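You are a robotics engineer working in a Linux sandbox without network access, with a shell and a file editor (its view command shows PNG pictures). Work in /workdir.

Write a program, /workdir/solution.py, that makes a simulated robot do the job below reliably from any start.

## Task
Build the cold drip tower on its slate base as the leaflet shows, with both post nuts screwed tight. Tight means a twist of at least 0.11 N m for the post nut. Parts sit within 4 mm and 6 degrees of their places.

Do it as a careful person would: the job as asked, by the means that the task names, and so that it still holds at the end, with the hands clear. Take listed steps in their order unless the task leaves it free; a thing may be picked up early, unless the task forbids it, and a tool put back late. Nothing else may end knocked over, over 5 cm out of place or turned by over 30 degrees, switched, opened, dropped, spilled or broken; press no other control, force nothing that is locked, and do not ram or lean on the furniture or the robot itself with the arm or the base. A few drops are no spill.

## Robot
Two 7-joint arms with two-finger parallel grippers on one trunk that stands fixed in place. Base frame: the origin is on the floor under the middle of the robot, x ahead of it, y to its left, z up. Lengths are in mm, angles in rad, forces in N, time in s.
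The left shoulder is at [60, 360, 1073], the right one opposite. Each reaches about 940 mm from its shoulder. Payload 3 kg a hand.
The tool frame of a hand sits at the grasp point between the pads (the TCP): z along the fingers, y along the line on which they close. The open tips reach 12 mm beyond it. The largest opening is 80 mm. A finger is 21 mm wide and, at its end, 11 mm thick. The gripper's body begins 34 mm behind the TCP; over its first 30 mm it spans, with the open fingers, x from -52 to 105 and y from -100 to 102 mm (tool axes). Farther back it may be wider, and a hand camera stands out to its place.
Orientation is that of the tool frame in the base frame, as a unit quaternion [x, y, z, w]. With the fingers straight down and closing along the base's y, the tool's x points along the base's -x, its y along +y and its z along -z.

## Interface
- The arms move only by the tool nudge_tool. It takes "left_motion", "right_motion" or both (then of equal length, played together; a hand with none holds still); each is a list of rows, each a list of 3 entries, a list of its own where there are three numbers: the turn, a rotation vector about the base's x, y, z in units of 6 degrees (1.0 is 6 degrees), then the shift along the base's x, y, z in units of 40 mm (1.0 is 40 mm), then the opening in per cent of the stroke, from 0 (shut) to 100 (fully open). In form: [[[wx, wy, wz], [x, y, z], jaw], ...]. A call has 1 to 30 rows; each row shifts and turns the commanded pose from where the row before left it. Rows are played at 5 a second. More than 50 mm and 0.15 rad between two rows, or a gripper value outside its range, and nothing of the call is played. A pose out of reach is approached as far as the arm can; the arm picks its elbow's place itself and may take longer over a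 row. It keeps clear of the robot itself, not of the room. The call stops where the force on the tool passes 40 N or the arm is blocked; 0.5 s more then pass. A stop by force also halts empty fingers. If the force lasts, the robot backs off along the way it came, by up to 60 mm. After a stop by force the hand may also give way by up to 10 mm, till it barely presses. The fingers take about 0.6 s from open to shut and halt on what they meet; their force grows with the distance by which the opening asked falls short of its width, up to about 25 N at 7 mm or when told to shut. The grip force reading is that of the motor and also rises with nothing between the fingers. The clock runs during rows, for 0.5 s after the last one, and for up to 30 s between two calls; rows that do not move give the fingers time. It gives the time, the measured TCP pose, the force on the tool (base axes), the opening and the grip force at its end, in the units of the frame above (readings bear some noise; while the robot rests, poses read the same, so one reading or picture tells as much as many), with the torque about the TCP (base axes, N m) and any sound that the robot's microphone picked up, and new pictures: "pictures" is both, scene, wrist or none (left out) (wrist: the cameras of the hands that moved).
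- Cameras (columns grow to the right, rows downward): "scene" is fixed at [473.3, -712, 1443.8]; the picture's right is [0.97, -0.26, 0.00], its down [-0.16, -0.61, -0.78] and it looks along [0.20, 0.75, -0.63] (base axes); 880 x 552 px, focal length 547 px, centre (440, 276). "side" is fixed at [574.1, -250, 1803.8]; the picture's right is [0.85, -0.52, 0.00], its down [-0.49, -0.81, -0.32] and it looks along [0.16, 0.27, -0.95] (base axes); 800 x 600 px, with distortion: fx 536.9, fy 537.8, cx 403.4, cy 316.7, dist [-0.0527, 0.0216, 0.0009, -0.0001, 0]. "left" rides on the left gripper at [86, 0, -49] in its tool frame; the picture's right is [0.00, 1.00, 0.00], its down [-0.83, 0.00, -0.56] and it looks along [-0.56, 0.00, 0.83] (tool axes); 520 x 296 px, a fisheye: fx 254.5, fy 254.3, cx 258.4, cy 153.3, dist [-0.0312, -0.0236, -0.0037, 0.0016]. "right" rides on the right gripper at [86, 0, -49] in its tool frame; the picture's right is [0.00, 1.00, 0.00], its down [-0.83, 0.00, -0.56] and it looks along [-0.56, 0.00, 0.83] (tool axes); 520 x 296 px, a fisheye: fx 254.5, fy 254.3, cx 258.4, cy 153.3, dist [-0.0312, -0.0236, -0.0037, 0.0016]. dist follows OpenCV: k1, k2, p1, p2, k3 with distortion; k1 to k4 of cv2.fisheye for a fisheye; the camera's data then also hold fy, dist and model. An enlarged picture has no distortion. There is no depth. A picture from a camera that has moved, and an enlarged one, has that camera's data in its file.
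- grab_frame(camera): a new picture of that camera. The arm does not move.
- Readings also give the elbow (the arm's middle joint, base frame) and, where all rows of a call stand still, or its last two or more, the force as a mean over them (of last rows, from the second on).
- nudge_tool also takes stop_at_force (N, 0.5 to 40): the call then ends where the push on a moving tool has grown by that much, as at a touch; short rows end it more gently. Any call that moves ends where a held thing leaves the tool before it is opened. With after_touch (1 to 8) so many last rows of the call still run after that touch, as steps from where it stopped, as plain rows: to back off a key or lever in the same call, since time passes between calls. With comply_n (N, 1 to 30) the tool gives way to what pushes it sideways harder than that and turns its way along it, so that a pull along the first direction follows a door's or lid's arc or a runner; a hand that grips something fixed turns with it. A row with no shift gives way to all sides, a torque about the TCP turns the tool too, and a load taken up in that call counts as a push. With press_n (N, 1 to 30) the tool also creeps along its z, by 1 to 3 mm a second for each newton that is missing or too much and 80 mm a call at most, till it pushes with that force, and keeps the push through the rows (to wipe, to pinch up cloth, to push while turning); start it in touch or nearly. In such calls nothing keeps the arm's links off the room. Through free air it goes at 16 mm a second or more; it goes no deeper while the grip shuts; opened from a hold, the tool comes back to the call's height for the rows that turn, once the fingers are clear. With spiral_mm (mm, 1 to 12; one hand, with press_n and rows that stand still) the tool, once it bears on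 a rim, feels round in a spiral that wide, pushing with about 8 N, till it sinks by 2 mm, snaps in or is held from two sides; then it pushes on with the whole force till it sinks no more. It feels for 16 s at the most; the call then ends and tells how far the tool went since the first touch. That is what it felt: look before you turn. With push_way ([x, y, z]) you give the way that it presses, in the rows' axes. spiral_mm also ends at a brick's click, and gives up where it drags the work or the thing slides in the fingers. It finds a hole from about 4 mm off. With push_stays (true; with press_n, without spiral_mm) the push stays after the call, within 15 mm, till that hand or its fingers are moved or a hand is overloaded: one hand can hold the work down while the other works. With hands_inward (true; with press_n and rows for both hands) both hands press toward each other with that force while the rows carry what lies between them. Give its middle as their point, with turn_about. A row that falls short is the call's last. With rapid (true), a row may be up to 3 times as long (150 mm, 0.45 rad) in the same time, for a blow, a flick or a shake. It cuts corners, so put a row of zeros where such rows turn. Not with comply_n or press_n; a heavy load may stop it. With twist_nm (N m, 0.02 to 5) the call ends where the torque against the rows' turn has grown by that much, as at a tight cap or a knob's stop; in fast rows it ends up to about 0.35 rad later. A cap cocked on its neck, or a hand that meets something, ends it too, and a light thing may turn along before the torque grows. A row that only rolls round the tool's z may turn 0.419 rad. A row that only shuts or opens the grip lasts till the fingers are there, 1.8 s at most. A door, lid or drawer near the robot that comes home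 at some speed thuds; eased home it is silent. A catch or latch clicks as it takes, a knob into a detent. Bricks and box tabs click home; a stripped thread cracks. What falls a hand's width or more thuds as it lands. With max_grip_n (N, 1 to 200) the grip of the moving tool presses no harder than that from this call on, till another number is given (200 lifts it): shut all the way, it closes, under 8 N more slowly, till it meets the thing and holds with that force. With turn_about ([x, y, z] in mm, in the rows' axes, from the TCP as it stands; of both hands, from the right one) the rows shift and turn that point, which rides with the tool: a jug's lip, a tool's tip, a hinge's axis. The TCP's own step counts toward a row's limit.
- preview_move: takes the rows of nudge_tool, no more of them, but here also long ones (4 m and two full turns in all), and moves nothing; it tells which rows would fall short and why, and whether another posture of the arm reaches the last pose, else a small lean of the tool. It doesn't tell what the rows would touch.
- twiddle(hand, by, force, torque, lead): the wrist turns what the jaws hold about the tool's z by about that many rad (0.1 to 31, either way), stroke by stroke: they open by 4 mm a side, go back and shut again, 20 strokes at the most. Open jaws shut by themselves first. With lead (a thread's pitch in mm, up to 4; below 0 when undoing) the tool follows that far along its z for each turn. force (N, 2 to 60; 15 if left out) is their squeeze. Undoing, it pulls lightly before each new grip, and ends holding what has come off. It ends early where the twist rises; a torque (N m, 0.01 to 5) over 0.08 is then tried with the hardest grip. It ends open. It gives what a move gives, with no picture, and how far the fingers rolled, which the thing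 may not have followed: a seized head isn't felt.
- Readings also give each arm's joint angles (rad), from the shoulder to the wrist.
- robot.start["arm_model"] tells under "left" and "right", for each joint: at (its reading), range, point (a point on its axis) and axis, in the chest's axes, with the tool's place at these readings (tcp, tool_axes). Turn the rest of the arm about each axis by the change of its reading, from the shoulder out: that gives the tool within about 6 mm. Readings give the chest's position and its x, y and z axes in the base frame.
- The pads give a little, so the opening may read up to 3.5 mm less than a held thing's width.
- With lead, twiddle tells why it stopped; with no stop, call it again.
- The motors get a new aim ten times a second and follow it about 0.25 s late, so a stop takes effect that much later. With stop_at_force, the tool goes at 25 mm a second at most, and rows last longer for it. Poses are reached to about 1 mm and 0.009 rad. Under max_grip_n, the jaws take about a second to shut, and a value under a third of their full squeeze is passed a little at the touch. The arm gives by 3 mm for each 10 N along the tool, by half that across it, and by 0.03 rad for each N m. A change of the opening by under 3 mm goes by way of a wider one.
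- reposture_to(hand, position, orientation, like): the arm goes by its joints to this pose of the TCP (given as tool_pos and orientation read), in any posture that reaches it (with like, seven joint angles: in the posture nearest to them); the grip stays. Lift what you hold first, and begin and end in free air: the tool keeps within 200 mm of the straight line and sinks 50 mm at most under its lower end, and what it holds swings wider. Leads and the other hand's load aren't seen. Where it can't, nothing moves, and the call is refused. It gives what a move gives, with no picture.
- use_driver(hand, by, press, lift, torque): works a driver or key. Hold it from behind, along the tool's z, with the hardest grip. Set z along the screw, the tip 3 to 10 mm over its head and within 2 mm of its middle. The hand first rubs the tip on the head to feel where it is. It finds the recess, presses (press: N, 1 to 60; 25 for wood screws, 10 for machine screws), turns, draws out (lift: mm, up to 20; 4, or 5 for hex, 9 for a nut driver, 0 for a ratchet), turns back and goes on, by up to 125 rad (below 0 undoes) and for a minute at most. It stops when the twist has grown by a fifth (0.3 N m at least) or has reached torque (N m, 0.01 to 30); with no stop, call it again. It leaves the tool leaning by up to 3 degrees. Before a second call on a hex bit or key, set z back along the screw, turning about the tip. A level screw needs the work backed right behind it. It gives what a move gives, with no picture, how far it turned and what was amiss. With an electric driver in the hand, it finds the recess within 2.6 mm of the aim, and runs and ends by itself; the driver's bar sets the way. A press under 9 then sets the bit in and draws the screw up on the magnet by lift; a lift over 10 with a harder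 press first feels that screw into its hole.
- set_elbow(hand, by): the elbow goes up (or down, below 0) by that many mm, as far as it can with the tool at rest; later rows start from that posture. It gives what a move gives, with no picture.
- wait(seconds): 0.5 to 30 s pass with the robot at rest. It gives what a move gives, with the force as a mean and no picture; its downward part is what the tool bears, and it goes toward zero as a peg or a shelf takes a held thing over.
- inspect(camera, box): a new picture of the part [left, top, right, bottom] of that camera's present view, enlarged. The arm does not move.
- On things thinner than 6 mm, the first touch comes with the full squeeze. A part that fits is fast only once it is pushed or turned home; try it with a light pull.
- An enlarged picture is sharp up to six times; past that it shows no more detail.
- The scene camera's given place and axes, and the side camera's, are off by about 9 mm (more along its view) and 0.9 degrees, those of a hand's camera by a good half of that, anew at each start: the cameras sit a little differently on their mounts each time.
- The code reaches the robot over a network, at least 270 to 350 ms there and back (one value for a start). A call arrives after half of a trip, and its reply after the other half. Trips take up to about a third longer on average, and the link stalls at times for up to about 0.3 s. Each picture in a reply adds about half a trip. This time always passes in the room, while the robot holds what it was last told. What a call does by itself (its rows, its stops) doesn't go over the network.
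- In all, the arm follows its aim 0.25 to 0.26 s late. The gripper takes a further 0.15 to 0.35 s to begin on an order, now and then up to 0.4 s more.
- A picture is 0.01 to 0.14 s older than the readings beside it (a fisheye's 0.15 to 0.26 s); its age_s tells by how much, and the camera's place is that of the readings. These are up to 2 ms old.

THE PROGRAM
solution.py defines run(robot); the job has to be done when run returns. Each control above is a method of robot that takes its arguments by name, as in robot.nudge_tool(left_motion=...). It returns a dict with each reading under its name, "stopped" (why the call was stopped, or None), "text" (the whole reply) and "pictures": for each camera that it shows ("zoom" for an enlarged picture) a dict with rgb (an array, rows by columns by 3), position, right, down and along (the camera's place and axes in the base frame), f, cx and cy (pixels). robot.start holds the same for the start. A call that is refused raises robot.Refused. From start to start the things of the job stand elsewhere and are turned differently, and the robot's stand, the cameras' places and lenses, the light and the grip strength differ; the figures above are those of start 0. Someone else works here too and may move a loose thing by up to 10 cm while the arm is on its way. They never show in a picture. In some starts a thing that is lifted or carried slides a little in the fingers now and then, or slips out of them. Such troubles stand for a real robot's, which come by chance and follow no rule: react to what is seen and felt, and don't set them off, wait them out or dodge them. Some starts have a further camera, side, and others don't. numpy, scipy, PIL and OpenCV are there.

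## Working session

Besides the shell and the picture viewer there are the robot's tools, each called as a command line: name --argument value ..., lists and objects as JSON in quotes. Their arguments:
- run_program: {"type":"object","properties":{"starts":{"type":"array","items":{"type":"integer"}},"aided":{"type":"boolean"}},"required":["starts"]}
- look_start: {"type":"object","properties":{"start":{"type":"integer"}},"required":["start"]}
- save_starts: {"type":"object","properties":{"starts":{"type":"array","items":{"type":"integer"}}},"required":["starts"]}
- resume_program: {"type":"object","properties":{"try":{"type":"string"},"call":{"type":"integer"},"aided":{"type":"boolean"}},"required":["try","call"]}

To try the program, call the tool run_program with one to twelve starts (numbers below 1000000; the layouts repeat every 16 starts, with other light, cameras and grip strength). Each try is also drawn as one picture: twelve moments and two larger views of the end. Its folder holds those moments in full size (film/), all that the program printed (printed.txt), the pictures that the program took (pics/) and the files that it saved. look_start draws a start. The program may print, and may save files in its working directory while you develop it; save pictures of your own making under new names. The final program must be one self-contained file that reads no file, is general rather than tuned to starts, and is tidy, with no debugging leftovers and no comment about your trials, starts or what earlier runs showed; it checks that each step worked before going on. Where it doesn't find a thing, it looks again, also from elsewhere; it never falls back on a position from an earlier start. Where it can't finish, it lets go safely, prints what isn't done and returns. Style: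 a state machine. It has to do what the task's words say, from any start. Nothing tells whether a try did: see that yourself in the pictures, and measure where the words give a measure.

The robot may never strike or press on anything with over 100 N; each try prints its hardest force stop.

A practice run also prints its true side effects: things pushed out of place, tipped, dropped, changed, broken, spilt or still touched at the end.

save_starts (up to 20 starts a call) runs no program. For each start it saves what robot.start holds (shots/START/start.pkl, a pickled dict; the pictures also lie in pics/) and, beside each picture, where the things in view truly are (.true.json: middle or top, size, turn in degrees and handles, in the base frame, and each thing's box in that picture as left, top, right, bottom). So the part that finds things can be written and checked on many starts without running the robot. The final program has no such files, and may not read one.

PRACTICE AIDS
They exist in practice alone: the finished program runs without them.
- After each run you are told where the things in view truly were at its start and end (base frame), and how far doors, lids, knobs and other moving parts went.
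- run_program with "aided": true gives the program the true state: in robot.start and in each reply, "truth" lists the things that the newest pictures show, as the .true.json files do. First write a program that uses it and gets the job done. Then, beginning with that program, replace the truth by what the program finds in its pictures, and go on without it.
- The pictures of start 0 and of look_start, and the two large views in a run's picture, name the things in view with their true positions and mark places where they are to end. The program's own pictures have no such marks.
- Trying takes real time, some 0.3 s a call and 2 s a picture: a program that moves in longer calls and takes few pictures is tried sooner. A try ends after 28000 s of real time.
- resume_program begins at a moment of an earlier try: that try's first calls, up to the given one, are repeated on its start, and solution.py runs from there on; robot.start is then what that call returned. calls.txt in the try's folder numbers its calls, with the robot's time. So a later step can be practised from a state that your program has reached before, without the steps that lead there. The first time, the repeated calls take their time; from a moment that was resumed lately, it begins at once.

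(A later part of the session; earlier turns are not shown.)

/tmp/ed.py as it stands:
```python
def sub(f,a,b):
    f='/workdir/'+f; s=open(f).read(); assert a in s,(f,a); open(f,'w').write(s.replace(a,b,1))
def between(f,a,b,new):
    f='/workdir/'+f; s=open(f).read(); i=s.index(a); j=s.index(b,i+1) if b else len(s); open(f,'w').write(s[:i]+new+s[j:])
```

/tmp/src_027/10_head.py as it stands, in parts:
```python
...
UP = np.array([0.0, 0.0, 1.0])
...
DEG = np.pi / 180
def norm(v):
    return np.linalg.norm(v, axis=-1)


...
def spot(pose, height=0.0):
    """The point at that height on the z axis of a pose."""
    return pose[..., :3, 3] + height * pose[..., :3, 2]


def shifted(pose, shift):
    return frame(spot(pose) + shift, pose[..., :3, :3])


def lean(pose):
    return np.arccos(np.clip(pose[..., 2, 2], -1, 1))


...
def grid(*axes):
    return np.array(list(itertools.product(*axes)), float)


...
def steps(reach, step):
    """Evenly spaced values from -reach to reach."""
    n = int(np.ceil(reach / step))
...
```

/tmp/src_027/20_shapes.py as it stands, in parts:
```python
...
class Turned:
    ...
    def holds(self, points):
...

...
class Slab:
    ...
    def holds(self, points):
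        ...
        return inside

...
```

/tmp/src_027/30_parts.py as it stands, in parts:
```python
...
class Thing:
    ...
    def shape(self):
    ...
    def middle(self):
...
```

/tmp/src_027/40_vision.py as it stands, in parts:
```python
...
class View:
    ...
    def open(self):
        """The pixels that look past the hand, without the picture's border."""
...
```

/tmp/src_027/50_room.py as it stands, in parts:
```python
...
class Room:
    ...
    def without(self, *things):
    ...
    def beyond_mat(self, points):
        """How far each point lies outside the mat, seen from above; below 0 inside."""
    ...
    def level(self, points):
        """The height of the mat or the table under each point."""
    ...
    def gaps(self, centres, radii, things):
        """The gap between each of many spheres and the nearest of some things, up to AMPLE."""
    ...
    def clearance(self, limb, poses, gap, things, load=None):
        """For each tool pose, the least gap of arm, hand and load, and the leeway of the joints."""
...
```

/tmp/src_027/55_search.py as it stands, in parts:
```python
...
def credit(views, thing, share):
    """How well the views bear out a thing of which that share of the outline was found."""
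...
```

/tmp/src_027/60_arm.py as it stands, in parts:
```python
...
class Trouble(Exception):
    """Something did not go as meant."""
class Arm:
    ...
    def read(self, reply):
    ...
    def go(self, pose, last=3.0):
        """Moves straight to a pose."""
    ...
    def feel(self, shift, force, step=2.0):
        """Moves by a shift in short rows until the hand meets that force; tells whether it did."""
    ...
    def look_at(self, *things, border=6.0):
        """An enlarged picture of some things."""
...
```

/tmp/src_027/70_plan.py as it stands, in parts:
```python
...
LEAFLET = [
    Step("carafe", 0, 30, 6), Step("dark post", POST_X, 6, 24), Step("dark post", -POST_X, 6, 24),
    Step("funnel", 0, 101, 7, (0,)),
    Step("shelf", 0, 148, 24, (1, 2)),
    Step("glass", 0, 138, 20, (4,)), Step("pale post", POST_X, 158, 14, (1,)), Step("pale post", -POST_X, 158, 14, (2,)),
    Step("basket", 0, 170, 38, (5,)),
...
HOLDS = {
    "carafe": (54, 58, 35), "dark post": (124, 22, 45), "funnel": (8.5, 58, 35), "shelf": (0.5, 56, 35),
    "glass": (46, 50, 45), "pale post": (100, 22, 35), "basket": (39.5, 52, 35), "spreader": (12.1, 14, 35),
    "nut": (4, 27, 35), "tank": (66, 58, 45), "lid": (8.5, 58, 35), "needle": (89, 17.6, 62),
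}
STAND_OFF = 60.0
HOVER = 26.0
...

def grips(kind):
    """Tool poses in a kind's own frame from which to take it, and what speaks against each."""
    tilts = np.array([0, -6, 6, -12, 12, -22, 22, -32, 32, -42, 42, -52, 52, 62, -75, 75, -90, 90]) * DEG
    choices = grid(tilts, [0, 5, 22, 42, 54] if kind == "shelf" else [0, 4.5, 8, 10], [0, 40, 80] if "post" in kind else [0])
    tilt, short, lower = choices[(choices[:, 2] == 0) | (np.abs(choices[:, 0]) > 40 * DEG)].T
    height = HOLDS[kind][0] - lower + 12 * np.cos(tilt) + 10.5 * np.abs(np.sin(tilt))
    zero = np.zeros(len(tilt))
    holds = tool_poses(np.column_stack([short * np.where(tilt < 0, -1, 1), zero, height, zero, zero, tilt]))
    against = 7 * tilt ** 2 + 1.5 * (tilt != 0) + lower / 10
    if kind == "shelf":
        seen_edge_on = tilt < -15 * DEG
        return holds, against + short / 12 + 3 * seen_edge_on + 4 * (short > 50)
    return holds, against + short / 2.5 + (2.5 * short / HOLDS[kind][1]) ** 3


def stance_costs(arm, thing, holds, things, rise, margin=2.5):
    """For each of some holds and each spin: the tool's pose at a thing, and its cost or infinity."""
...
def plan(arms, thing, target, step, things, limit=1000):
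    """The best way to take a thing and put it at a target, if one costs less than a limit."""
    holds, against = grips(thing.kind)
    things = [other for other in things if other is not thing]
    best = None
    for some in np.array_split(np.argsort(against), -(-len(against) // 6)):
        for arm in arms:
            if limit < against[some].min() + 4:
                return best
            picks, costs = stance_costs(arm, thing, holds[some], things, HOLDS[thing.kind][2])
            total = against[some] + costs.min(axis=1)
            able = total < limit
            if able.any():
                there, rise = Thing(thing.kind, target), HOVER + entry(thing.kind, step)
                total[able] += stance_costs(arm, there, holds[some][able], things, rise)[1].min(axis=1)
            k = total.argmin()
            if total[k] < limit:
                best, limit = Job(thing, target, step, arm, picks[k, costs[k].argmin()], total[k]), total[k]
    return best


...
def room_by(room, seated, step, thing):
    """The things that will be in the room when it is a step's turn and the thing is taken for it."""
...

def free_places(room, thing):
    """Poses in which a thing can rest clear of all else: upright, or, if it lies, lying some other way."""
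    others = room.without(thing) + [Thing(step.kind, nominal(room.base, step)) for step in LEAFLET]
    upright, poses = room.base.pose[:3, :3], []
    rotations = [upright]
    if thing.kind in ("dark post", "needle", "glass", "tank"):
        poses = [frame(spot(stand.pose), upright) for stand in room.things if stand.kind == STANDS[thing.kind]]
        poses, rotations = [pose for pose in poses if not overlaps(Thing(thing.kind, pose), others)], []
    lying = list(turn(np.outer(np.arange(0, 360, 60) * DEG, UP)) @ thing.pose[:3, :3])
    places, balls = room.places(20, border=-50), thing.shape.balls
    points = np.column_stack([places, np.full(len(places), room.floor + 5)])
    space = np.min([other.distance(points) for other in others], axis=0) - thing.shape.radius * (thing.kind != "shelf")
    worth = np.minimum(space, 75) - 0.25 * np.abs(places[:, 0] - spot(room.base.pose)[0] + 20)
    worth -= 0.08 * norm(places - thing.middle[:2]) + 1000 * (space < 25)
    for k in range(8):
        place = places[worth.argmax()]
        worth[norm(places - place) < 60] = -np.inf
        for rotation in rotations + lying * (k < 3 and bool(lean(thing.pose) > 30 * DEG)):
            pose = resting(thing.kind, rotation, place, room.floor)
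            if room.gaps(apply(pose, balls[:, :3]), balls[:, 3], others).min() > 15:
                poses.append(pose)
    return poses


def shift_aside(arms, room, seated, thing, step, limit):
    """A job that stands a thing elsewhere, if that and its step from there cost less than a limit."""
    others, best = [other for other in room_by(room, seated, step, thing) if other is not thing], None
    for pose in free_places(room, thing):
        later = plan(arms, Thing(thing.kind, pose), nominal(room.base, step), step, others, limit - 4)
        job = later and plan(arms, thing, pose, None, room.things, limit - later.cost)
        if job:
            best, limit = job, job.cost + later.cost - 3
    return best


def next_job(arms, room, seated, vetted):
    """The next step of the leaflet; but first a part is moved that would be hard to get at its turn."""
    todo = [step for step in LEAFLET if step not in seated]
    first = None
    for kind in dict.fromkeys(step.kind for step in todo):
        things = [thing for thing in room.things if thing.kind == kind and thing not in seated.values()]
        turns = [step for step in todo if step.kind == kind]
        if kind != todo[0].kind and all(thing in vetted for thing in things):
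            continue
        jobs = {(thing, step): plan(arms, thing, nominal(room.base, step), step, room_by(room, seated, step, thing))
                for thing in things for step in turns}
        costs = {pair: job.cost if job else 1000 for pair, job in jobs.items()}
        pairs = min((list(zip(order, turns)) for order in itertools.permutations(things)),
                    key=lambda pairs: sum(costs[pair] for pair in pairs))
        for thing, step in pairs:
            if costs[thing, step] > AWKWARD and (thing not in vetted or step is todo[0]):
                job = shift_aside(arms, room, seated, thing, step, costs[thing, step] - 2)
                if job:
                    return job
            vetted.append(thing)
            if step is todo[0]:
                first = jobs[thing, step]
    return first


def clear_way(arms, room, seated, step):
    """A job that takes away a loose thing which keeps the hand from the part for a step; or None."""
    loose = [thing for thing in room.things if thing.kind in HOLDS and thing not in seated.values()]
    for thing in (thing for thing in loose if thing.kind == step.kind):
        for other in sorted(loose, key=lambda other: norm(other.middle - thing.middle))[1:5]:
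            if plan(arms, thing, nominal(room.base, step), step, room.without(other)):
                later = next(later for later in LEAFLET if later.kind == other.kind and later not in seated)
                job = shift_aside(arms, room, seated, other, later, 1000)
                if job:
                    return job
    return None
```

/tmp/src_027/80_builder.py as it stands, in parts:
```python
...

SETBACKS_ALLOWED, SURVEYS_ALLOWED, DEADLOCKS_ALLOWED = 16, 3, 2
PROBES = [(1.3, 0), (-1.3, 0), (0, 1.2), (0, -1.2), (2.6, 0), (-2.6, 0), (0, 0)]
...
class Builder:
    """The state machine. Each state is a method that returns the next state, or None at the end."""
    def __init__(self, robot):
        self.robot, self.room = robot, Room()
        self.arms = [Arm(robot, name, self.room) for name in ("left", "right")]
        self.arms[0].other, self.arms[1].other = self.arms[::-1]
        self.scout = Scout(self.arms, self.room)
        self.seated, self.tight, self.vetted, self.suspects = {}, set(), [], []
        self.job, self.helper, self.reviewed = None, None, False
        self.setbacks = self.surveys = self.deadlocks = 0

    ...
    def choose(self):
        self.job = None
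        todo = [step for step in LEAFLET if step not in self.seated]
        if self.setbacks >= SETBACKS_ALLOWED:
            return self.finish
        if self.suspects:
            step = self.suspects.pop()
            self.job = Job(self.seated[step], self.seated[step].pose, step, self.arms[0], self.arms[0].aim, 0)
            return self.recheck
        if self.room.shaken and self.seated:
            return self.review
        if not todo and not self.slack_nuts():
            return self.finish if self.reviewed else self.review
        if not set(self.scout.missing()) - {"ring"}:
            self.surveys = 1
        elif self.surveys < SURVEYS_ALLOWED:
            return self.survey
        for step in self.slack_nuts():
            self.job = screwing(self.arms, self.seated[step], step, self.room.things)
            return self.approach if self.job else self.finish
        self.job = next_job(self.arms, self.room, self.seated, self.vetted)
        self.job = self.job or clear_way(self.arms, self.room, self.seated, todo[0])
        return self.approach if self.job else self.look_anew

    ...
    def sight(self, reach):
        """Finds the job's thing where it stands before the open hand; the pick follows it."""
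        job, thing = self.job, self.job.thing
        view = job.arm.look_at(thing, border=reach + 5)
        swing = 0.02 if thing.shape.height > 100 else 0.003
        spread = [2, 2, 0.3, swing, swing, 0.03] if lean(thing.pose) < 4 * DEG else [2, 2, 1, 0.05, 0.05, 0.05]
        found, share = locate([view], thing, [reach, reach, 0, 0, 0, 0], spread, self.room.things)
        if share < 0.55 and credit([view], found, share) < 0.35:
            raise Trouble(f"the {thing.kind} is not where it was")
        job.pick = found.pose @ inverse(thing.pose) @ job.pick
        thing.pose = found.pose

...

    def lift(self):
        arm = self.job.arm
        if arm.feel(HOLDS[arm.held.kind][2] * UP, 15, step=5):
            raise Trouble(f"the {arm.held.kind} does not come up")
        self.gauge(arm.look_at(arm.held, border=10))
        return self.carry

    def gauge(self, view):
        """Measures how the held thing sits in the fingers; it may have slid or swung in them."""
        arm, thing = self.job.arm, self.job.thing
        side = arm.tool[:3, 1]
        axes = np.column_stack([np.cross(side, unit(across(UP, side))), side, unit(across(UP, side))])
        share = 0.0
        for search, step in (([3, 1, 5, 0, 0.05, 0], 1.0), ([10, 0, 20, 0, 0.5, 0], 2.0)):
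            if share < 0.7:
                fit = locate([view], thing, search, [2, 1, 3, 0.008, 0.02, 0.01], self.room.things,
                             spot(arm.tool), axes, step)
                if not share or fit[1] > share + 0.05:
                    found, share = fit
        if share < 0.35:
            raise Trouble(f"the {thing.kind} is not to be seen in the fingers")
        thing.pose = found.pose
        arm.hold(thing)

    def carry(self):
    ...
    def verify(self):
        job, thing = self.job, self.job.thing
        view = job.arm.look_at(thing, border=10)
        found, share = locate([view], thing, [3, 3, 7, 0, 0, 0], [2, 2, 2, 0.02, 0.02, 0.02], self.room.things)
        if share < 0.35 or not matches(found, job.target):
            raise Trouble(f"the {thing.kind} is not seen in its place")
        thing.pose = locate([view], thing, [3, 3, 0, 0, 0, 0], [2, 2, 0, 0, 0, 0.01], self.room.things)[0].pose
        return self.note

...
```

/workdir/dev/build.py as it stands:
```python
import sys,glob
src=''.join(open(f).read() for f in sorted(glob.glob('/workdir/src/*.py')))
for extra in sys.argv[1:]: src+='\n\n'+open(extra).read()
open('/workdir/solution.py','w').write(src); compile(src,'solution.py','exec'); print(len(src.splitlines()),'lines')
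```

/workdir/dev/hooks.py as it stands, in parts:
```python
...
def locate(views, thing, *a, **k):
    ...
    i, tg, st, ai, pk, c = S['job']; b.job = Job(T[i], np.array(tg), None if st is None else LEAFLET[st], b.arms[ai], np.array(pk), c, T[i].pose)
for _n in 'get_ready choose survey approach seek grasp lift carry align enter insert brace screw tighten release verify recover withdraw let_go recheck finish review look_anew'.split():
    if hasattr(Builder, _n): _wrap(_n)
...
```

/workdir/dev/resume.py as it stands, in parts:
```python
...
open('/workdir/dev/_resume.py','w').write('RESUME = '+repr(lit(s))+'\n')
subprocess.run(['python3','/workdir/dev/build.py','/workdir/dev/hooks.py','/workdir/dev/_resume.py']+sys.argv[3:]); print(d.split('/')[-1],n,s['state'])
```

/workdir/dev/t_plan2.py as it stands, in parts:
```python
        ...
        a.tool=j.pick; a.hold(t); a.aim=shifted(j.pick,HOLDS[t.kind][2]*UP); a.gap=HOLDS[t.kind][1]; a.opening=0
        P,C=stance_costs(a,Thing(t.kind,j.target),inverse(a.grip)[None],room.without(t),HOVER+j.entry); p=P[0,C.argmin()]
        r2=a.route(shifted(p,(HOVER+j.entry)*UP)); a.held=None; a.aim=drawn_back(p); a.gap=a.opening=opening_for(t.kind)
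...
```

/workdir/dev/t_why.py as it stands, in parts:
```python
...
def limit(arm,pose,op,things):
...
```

View /workdir/dev/m.png

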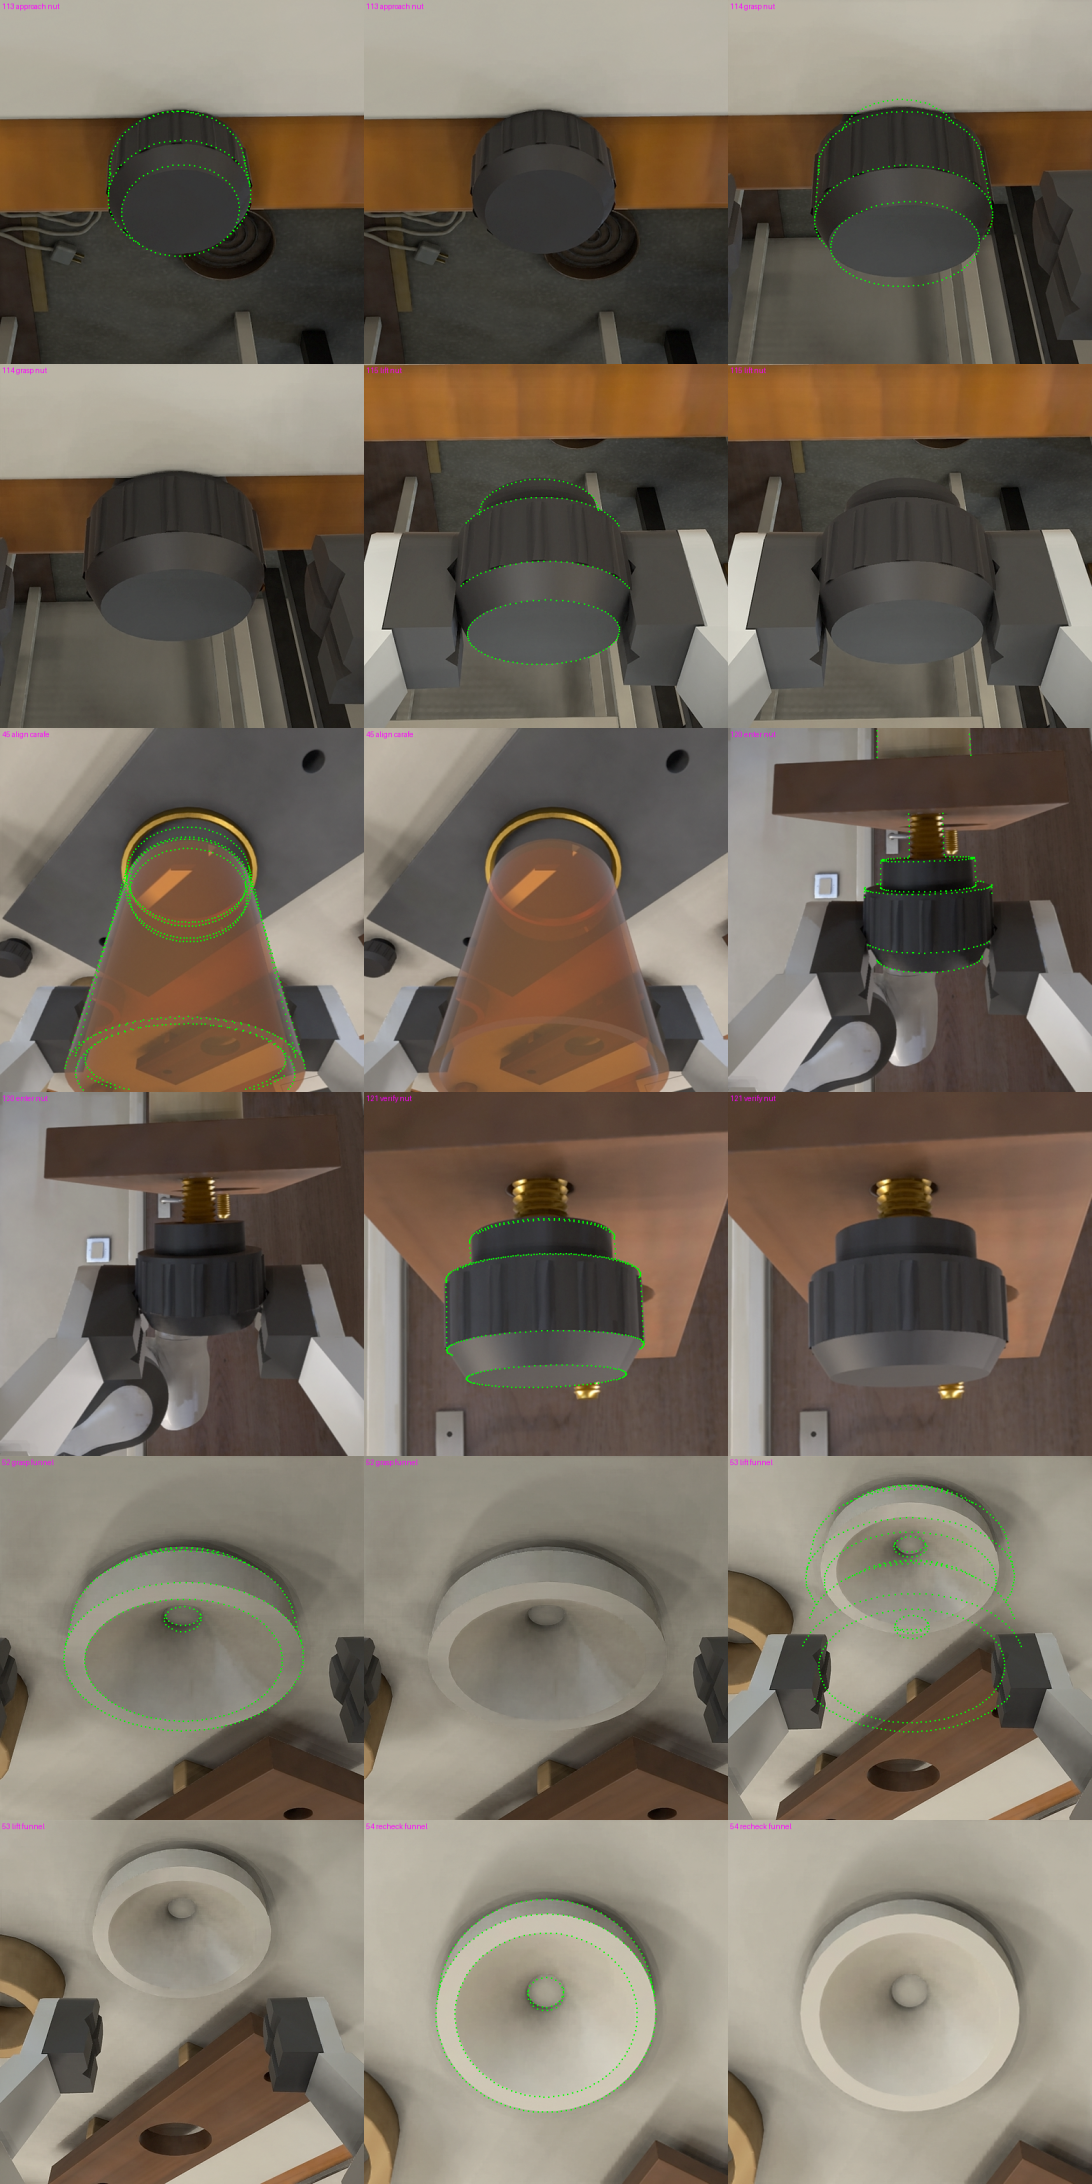

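```bash
cd /workdir; cat > /tmp/e3.py <<'EOF'
exec(open('/tmp/ed.py').read())
sub('src/70_plan.py','"shelf": (0.5, 56, 35)','"shelf": (1.8, 56, 35)')
sub('src/70_plan.py','''        seen_edge_on = tilt < -15 * DEG
        return holds, against + short / 12 + 3 * seen_edge_on + 4 * (short > 50)
''','''        face_in_view = tilt > -15 * DEG
        return holds[face_in_view], (against + short / 12 + 4 * (short > 50))[face_in_view]
''')
sub('src/80_builder.py','''        if share < 0.55 and credit([view], found, share) < 0.35:
''','''        if share < 0.6:
            aslant = locate([view], thing, [reach, reach, 2, 0.1, 0.1, 0], [2, 2, 1, 0.05, 0.05, 0.05],
                            self.room.things, step=2.0)
            if aslant[1] > share + 0.2:
                found, share = aslant
        if share < 0.55 and credit([view], found, share) < 0.35:
''')
between('src/80_builder.py','''    def lift(self):''','''    def gauge(self, view):''','''    def lift(self):
        job, arm = self.job, self.job.arm
        if arm.feel(HOLDS[job.thing.kind][2] * UP, 15, step=5):
            if norm(spot(job.thing.pose) - spot(job.origin)) < 5:
                arm.held = None
            raise Trouble(f"the {job.thing.kind} does not come up")
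        self.gauge(arm.look_at(job.thing, border=10))
        return self.draw_in

    def draw_in(self):
        """A thing from the table's edge is brought in over the mat, so as not to be held high over the edge."""
        arm, room = self.job.arm, self.room
        if room.beyond_mat(arm.held.middle) > -45:
            shifts = grid(steps(90, 15), steps(90, 15), [0])
            poses = shifted(arm.aim, shifts[:, None] * np.linspace(0, 1, 7)[:, None])
            clear, leeway = (values.reshape(len(shifts), -1) for values in arm.clearance(poses.reshape(-1, 4, 4)))
            free = ((clear >= min(14, clear[0, 0] - 1)) & (leeway > 0)).all(axis=1)
            costs = np.maximum(room.beyond_mat(arm.held.middle + shifts), -80) + 0.2 * norm(shifts)
            best = np.argmin(costs + 1000 * ~free)
            if free[best] and shifts[best].any():
                arm.go(poses[best, -1], last=8.0)
        return self.carry

''')
sub('src/80_builder.py','''        thing.pose = locate([view], thing, [3, 3, 0, 0, 0, 0], [2, 2, 0, 0, 0, 0.01], self.room.things)[0].pose
''','''        level, level_share = locate([view], thing, [3, 3, 0, 0, 0, 0], [2, 2, 0, 0, 0, 0.01], self.room.things)
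        if level_share > share - 0.25:
            thing.pose = level.pose
''')
sub('dev/hooks.py','lift carry align','lift draw_in carry align')
sub('dev/t_plan2.py','''        P,C=stance_costs(''','''        t.pose=a.aim@a.grip; b0=room.beyond_mat(t.middle); B=Builder.__new__(Builder); B.job=j; B.room=room; a.go=lambda p,last=0,a=a:setattr(a,'aim',p); B.draw_in(); t.pose=a.aim@a.grip
        if b0>-45: out.append('<%.0f>%.0f'%(b0,room.beyond_mat(t.middle)))
        P,C=stance_costs(''')
EOF
python3 /tmp/e3.py; (timeout 280 python3 dev/t_plan2.py 0 1 2 3 4 5 6 7 > /tmp/p1.txt 2>&1 &); timeout 280 python3 dev/t_plan2.py 8 9 10 11 12 13 14 15 > /tmp/p2.txt 2>&1; sleep 15; cat /tmp/p1.txt /tmp/p2.txt | sed -E 's/\[[0-9,-]+\]//g'
```

```text
0 carL3 darL5 darR5 <-15>-45 funL7 sheL10t-12s5 <-43>-84 glaL4 palL3 palR3 <-24>-84 basL8 sprR12 sheR26t42s54 <14>-76 nutL13t22s8 br-55 <-25>-85 nutR9t-22 br-65 tanR8t-32 lidR7t-22 neeR10t-22 19s
1 <-13>-88 carL4 darL5 darR5 funL7 sheL9t12 <-20>-35 glaL4 palL3 palR3 <-38>-83 *basL7t-22 basL8 sprR11 sheR27t42s54 nutL8t22 br-45 nutR7t-12 br-65 tanR8t-32 <-16>-31 lidL8t-12 neeL10t-22 29s
2 <-36>-81 *glaR15t42 carL3 darL5 darR5 <-35>-80 funL8 sheL12t-12s22 glaR5 palL3 palR3 basL8 sprR12 sheR15t22s42 <-4>-79 nutL5 br-55 <-8>-8 nutR12 br-65 <-28>-58 tanR4 lidR7 neeR10t-22 24s
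3 carL4 darL5 darR5 <-28>-78 funL8 sheR11t-12s5 glaL5 palL3 palR3 basL8 sprR11 sheL15t22s42 <-15>-90 nutL5 br-55 <-11>-26 nutL6 br-65 tanR6t-22 <-38>-38 lidL7 neeR10t-22 18s
4 <-28>-43 carL3 darL5 darR5 <-39>-84 funL8 sheL10t-12s5 glaL6 palL3 palR3 <12>-48 basL9 sprR12 sheR16t22s42 nutL7 br-55 <-16>-91 nutR5 br-65 tanR5 <-32>-47 lidL8t-12 neeR10t-22 17s
5 carL3 darL5 darR5 funL10 sheR12 <-37>-67 glaL11t-22 palL3 palR3 <-13>-28 basL9 <-35>-80 sprR11 sheL16t22s42 nutL6 br-55 <-2>-77 nutR6 br-65 tanR6t-22 lidR12 neeR10t-22 20s
6 <-8>-83 carL4 darL5t-12 darR5 funR7 sheR18t12s42 glaL9 palL3 palR3 basL9 <-16>-59 sprR15 sheL18t32s42 nutL9t-22 br-55 <-36>-81 nutR10t-22 br-65 tanR8t-32 <-17>-47 lidR8 neeR10t-22 20s
7 <-43>-58 *basL10t32 carL6 darL5 darR5 funL7 sheR11t-12s5 glaL5 palL3 palR3 basL8 <-34>-79 *sprR10t-22 sprR13 sheL15t22s42 <19>-71 nutL11t-42 br-55 nutR15t-6 br-65 <-37>-52 tanL5 <-44>-74 lidR8t-22 neeR10t-22 29s
8 *sheR18t32s42 <-38>-38 carR4 darL5t-12 darR5 funL15 sheR8 glaL6t-12 palL4 palR3 basL13 sprR13 sheR4 nutL10t-22 br-55 <-35>-80 nutR8t-22 br-65 <-34>-79 tanR8t-22 lidR9t-22 neeR10t-22 21s
9 <-25>-85 carL4 darL5 darR5 funL17t-6s4 sheR14s22 glaL5 palL3 palR3 <-33>-33 basL10 <-17>-77 sprR10 sheL16t22s42 nutL6 br-55 nutR10t-12 br-65 tanR8t-32 <-39>-75 lidR7t-12 neeR10t-22 19s
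10 *nutL9t6 <-29>-29 carL4 darL5 darR5 funL8 sheR14s22 glaL6t-12 palL3 palR3 basL11 <-4>-77 *sprR7t-22 sprR13 sheL16t22s42 nutL5 br-55 <-31>-91 nutR15t-32 br-65 tanR8t-32 <-24>-84 lidR7t-12 neeR10t-22 37s
11 carL4 darL5t-12 darR5 funL8 sheR8t12 <-32>-77 glaL15t-32s4 palL3 palR3 <-13>-88 basR8 <-30>-45 sprR11 sheL18t32s42 <-22>-37 nutL5 br-55 <15>-67 nutL9t-22 br-65 <-7>-82 tanR3 <-15>-30 lidR10t32 neeR10t-22 21s
12 carL4 darL5 darR5 <-41>-86 funL7 sheL9t12 glaL8t-12 palL3 palR3 <-38>-80 basL9 sprR14 sheR17t32s42 nutL7t-12 br-45 <-28>-88 nutR9t-22 br-65 <-36>-36 tanL5 <-13>-28 lidL5 neeL10t-22 19s
13 *nutL10t12 <-26>-86 carL3 darL5 darR5 <-12>-87 funL7 sheR9t12 <-11>-56 glaL9t-22 palL3 palR3 <-20>-80 basR9 sprR13 sheL17t32 nutL5 br-55 nutL18t42 br-65 <-30>-75 tanR4 lidR15t42 neeR10t-22 30s
14 <-32>-77 *glaL21t42s8 carL4 darL5 darR5 <-18>-48 funR7 sheL10t-12s5 glaR6 palL3 palR3 basL9 <-38>-83 *sprR9t-22 <-40>-85 sprR11 sheR16t32s22 nutR13t-22 br-55 nutL9t-22 br-65 tanR5 <-40>-79 lidR8t-22 neeR10t-22 31s
15 <-35>-35 carL3 darL5 darR5 <-24>-84 funR6 sheR10t12 glaL5 palL3 palR3 *basL7t22 basL9 <-35>-80 *sprR10t-22 sprL10 sheL16t22s42 <11>-79 nutL7t22 br-55 nutR8t-22 br-65 tanR6t-22 lidR20t6s8 neeR10t-22 49s
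```

```bash
cd /workdir; cat > /tmp/e4.py <<'EOF'
exec(open('/tmp/ed.py').read())
sub('src/80_builder.py','''            costs = np.maximum(room.beyond_mat(arm.held.middle + shifts), -80) + 0.2 * norm(shifts)
''','''            below = np.append(arm.held.middle[:2], room.floor) + shifts
            over_others = room.gaps(below, arm.held.shape.radius, room.without(arm.held)) < 0
            costs = np.maximum(room.beyond_mat(below), -80) + 0.2 * norm(shifts) + 40 * over_others
''')
EOF
python3 /tmp/e4.py; cat dev/t_lie.py
```

```text
"""usage: t_lie.py layouts kinds n: a part lies near its origin at its turn; is there a way?"""
exec(open('/workdir/dev/t_plan.py').read().split("if __name__")[0])
def describe(j):
    t=j.thing; g=inverse(t.pose)@j.pick
    return ('' if j.step else '*')+f"{j.arm.name[0].upper()}{j.cost:.0f}t{np.degrees(np.arctan2(g[2,0],-g[2,2])):.0f}"
rng=np.random.default_rng(1); res={}
for s in map(int,sys.argv[1].split(',')):
    for index,step in enumerate(LEAFLET):
        if step.kind.split()[0] not in sys.argv[2].split(',') or index in (2,7,12): continue
        for rep in range(int(sys.argv[3])):
            room,arms,loose=world(s); seated={}
            for t in loose:
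                if t.kind=='shelf': room.things.append(Thing('shelf rest',shifted(t.pose,-10*UP)))
            for a in arms: a.aim=a.tool=a.rest
            for st in LEAFLET[:index]:
                t=next(t for t in loose if t.kind==st.kind and t not in seated.values()); t.pose=nominal(room.base,st); seated[st]=t
            t=next(t for t in loose if t.kind==step.kind and t not in seated.values()); o=t.middle[:2].copy()
            for _ in range(50):
                ang=rng.uniform(0,2*np.pi); le=[a for a in t.shape.leans() if 0.8<a<2.4] or [0]; le=rng.choice(le)
                R=turn(ang*UP)@turn([0,le,0]); pl=o+np.array([np.cos(ang),np.sin(ang)])*(t.shape.height/2+rng.uniform(15,40))+(60 if t.kind=='shelf' else 0)
                t.pose=resting(t.kind,R,pl,room.level(pl)); b=t.shape.balls
                if room.gaps(apply(t.pose,b[:,:3]),b[:,3],room.without(t)).min()>0 and room.beyond_mat(pl)<10: break
            t0=time.time(); out=[]; vetted=list(room.things); where=t.middle.round()
            for k in range(4):
                j=next_job(arms,room,seated,vetted)
                if not j: out.append('STUCK'); break
                out.append(describe(j)); j.thing.pose=j.target
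                if j.step: break
            print(s,step.kind,where[:2],'lean',round(np.degrees(le)),'dir',round(np.degrees(ang)),*out,'%.0fs'%(time.time()-t0),flush=True)
```

```bash
cd /workdir; sed -i 's/j=next_job(arms,room,seated,vetted)$/j=next_job(arms,room,seated,vetted) or clear_way(arms,room,seated,step)/; s/if j.step: break/if j.step is step: break/; s/(t.shape.height\/2+rng.uniform(15,40))/(t.shape.height\/2+rng.uniform(5,60))/' dev/t_lie.py; (timeout 420 python3 dev/t_lie.py 0,1,2,3,4,5,6,7 tank,glass 2 > /tmp/l1.txt 2>&1 &); timeout 420 python3 dev/t_lie.py 8,9,10,11,12,13,14,15 tank,glass 2 > /tmp/l2.txt 2>&1; sleep 5; cat /tmp/l1.txt /tmp/l2.txt
```

```text
0 glass [532. 343.] lean 90 dir 184 L17t62 0s
0 glass [634. 329.] lean 90 dir 342 *L11t-32 L29t75 32s
0 tank [ 697. -234.] lean 90 dir 261 R11t-42 0s
0 tank [ 724. -238.] lean 90 dir 280 R11t-42 0s
1 glass [541. 121.] lean 90 dir 94 L11t-32 0s
1 glass [525. -11.] lean 90 dir 246 L10t-42 0s
1 tank [ 773. -180.] lean 90 dir 310 R17t62 4s
1 tank [ 692. -199.] lean 90 dir 259 R9t-32 0s
2 glass [900. -36.] lean 90 dir 101 STUCK 9s
2 glass [949. -33.] lean 90 dir 54 STUCK 8s
2 tank [ 600. -211.] lean 90 dir 298 *R4t0 *R4t0 *R4t0 *R4t0 47s
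2 tank [ 520. -178.] lean 90 dir 238 R15t-52 0s
3 glass [767. 112.] lean 55 dir 312 L23t-52 7s
3 glass [653. 206.] lean 55 dir 152 R9t-22 0s
3 tank [ 887. -376.] lean 90 dir 262 R15t-42 0s
3 tank [ 944. -268.] lean 90 dir 40 STUCK 7s
4 glass [624. 228.] lean 90 dir 102 L11t-42 0s
4 glass [600. 258.] lean 90 dir 113 L10t-32 0s
4 tank [ 579. -376.] lean 90 dir 273 R9t-32 0s
4 tank [ 650. -336.] lean 90 dir 330 R12t-52 0s
5 glass [890. 338.] lean 90 dir 106 L12t-42 0s
5 glass [838. 322.] lean 90 dir 145 L20t52 6s
5 tank [ 753. -153.] lean 90 dir 83 STUCK 12s
5 tank [ 680. -311.] lean 90 dir 225 R11t-32 0s
6 glass [744. 176.] lean 55 dir 188 R10t22 0s
6 glass [782. 263.] lean 55 dir 103 L5t0 0s
6 tank [ 756. -296.] lean 90 dir 274 R13t-42 0s
6 tank [ 767. -165.] lean 90 dir 80 STUCK 13s
7 glass [654. 222.] lean 90 dir 140 L13t-42 0s
7 glass [762. 114.] lean 90 dir 310 *L49t-90 L12t-42 11s
7 tank [ 576. -150.] lean 90 dir 282 L40t90 12s
7 tank [ 526. -160.] lean 90 dir 243 R16t-52 0s
8 glass [760. 104.] lean 90 dir 58 *L3t0 L20t62 23s
8 glass [636.  18.] lean 55 dir 186 L8t12 1s
8 tank [ 926. -494.] lean 90 dir 280 R45t90 10s
8 tank [ 906. -315.] lean 90 dir 94 STUCK 9s
9 glass [642. 121.] lean 55 dir 183 R7t0 0s
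9 glass [752.  75.] lean 90 dir 310 STUCK 9s
9 tank [ 745. -302.] lean 90 dir 290 R12t-42 0s
9 tank [ 755. -143.] lean 90 dir 54 STUCK 9s
10 glass [552.  75.] lean 90 dir 212 L9t-32 0s
10 glass [648. 168.] lean 55 dir 59 L8t-32 0s
10 tank [ 697. -290.] lean 90 dir 261 R11t-42 0s
10 tank [ 717. -293.] lean 90 dir 275 R10t-42 0s
11 glass [881.  53.] lean 55 dir 239 L28t75 8s
11 glass [871. 158.] lean 90 dir 131 L26t62 6s
11 tank [ 594. -422.] lean 90 dir 132 R38t90 8s
11 tank [ 651. -400.] lean 90 dir 73 R33t75 8s
12 glass [860. 441.] lean 90 dir 113 L12t-42 0s
12 glass [907. 305.] lean 90 dir 285 *L38t-90 L17t-52 10s
12 tank [556.  26.] lean 90 dir 264 L16t-52 1s
12 tank [536. 153.] lean 90 dir 111 L9t-32 0s
13 glass [874. 282.] lean 90 dir 231 L30t62 7s
13 glass [819. 333.] lean 90 dir 178 L30t75 7s
13 tank [ 544. -301.] lean 90 dir 103 R9t-32 0s
13 tank [ 606. -419.] lean 90 dir 326 R10t-42 0s
14 glass [896. 114.] lean 55 dir 109 L12t-22 0s
14 glass [935.   7.] lean 90 dir 290 STUCK 9s
14 tank [ 532. -132.] lean 90 dir 161 R9t-32 0s
14 tank [ 543. -147.] lean 90 dir 172 L9t-32 0s
15 glass [722. 195.] lean 90 dir 80 *L31t-90 L12t-42 15s
15 glass [654. 172.] lean 90 dir 140 L16t-52 1s
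15 tank [ 768. -326.] lean 90 dir 310 R20t62 7s
15 tank [ 657. -296.] lean 90 dir 217 *R4t0 *R4t0 *R4t0 *R4t0 40s
```

```bash
cd /workdir; cat > /tmp/e5.py <<'EOF'
exec(open('/tmp/ed.py').read())
between('src/70_plan.py','def grips(kind):','    height = HOLDS[kind][0]','''def grips(kind, lying):
    """Tool poses in a kind's own frame from which to take it, and what speaks against each."""
    tilts = [0, -6, 6, -12, 12, -22, 22, -32, 32, -42, 42, -52, 52, 62, -75, 75, -90, 90]
    tilts += [-105, 105, -120, 120, -135, 135] if lying else []
    shorts = [0, 5, 22, 42, 54] if kind == "shelf" else [0, 4.5, 8, 10]
    lowers = LOWER_HOLDS.get(kind, []) if lying or "post" in kind else []
    choices = grid(np.array(tilts) * DEG, shorts, [0] + lowers)
    tilt, short, lower = choices[(choices[:, 2] == 0) | (np.abs(choices[:, 0]) > 40 * DEG)].T
''')
sub('src/70_plan.py','holds, against = grips(thing.kind)','holds, against = grips(thing.kind, lean(thing.pose) > 45 * DEG)')
sub('src/70_plan.py','STAND_OFF = 60.0','''LOWER_HOLDS = {"dark post": [40, 80], "pale post": [40, 80], "carafe": [40], "tank": [35], "glass": [18]}
STAND_OFF = 60.0''')
between('src/70_plan.py','def shift_aside(','        later = plan(','''def shift_aside(arms, room, seated, thing, step, places, limit):
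    """A job that puts a thing in one of some places, if that and its step from there cost less than a limit."""
    others, best = [other for other in room_by(room, seated, step, thing) if other is not thing], None
    for pose in places:
''')
sub('src/70_plan.py','job = shift_aside(arms, room, seated, thing, step, costs[thing, step] - 2)','job = shift_aside(arms, room, seated, thing, step, free_places(room, thing), costs[thing, step] - 2)')
sub('src/70_plan.py','''                job = shift_aside(arms, room, seated, other, later, 1000)
''','''                places = [pose for pose in free_places(room, other, 16) if norm(spot(pose) - thing.middle) > 180]
                job = shift_aside(arms, room, seated, other, later, places, 1000)
''')
sub('src/70_plan.py','def free_places(room, thing):','def free_places(room, thing, count=8):')
sub('src/70_plan.py','    for k in range(8):\n','    for k in range(count):\n')
sub('src/80_builder.py','SETBACKS_ALLOWED, SURVEYS_ALLOWED, DEADLOCKS_ALLOWED = 16, 3, 2','ROUNDS_ALLOWED, SETBACKS_ALLOWED, SURVEYS_ALLOWED, DEADLOCKS_ALLOWED = 80, 18, 3, 2')
sub('src/80_builder.py','self.setbacks = self.surveys','self.rounds = self.setbacks = self.surveys')
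sub('src/80_builder.py','''        self.job = None
        todo = [step for step in LEAFLET if step not in self.seated]
        if self.setbacks >= SETBACKS_ALLOWED:''','''        self.job, self.rounds = None, self.rounds + 1
        todo = [step for step in LEAFLET if step not in self.seated]
        if self.setbacks >= SETBACKS_ALLOWED or self.rounds > ROUNDS_ALLOWED:''')
EOF
python3 /tmp/e5.py; grep -n 'grips(' dev/*.py src/*.py | cut -c1-100; sed -i 's/^            t0=time.time(); out=\[\]; vetted/            if len(sys.argv)>4 and not any(x in f"{s}{step.kind[0]}{t.middle[0]:.0f}" for x in sys.argv[4].split(",")): continue\n&/' dev/t_lie.py; (timeout 420 python3 dev/t_lie.py 0,1,2,3,4,5,6,7 tank,glass 2 2g,2t600,3t944,5t753,6t767,7t576 > /tmp/l1.txt 2>&1 &); timeout 420 python3 dev/t_lie.py 8,9,10,11,12,13,14,15 tank,glass 2 8t,9g752,9t755,14g935,15t657 > /tmp/l2.txt 2>&1; sleep 25; cat /tmp/l1.txt /tmp/l2.txt
```

```text
dev/t_why.py:17:    print(kind,t.middle); holds,ag=grips(kind); op=opening_for(kind); others=room.wi
src/70_plan.py:85:def grips(kind, lying):
src/70_plan.py:130:    holds, against = grips(thing.kind, lean(thing.pose) > 45 * DEG)
2 glass [900. -36.] lean 90 dir 101 STUCK 15s
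2 glass [949. -33.] lean 90 dir 54 STUCK 14s
2 tank [ 600. -211.] lean 90 dir 298 *L34t-90 L10t-32 16s
3 tank [ 944. -268.] lean 90 dir 40 STUCK 10s
5 tank [ 753. -153.] lean 90 dir 83 *R57t135 R12t-42 16s
6 tank [ 767. -165.] lean 90 dir 80 *R65t135 L13t-52 15s
7 tank [ 576. -150.] lean 90 dir 282 *L27t-75 L9t-32 12s
8 tank [ 926. -494.] lean 90 dir 280 R45t90 11s
8 tank [ 906. -315.] lean 90 dir 94 *R51t-120 L8t-32 12s
9 glass [752.  75.] lean 90 dir 310 STUCK 18s
9 tank [ 755. -143.] lean 90 dir 54 *R69t135 L13t-52 15s
14 glass [935.   7.] lean 90 dir 290 STUCK 12s
15 tank [ 657. -296.] lean 90 dir 217 *R36t90 R10t-32 12s
```

```bash
cd /workdir && python3 dev/build.py dev/hooks.py && wc -l solution.py && timeout 500 python3 dev/t_smoke.py 2>&1 | tail -30
```

```text
2126 lines
2126 solution.py
dark post ['enter', 'insert', 'release', 'verify', 'note', 'choose', 1, 'recheck', 'seek']
dark post ['enter', 'insert', 'release', 'verify', 'the dark post is not seen in its place']
shelf ['enter', 'insert', 'release', 'verify', 'the shelf is not seen in its place']
shelf ['enter', 'insert', 'release', 'verify', 'the shelf is not seen in its place']
nut ['enter', 'insert', 'release', 'verify', 'the nut is not seen in its place']
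nut ['enter', 'insert', 'release', 'verify', 'the nut is not seen in its place']
lid ['enter', 'insert', 'release', 'verify', 'the lid is not seen in its place']
```

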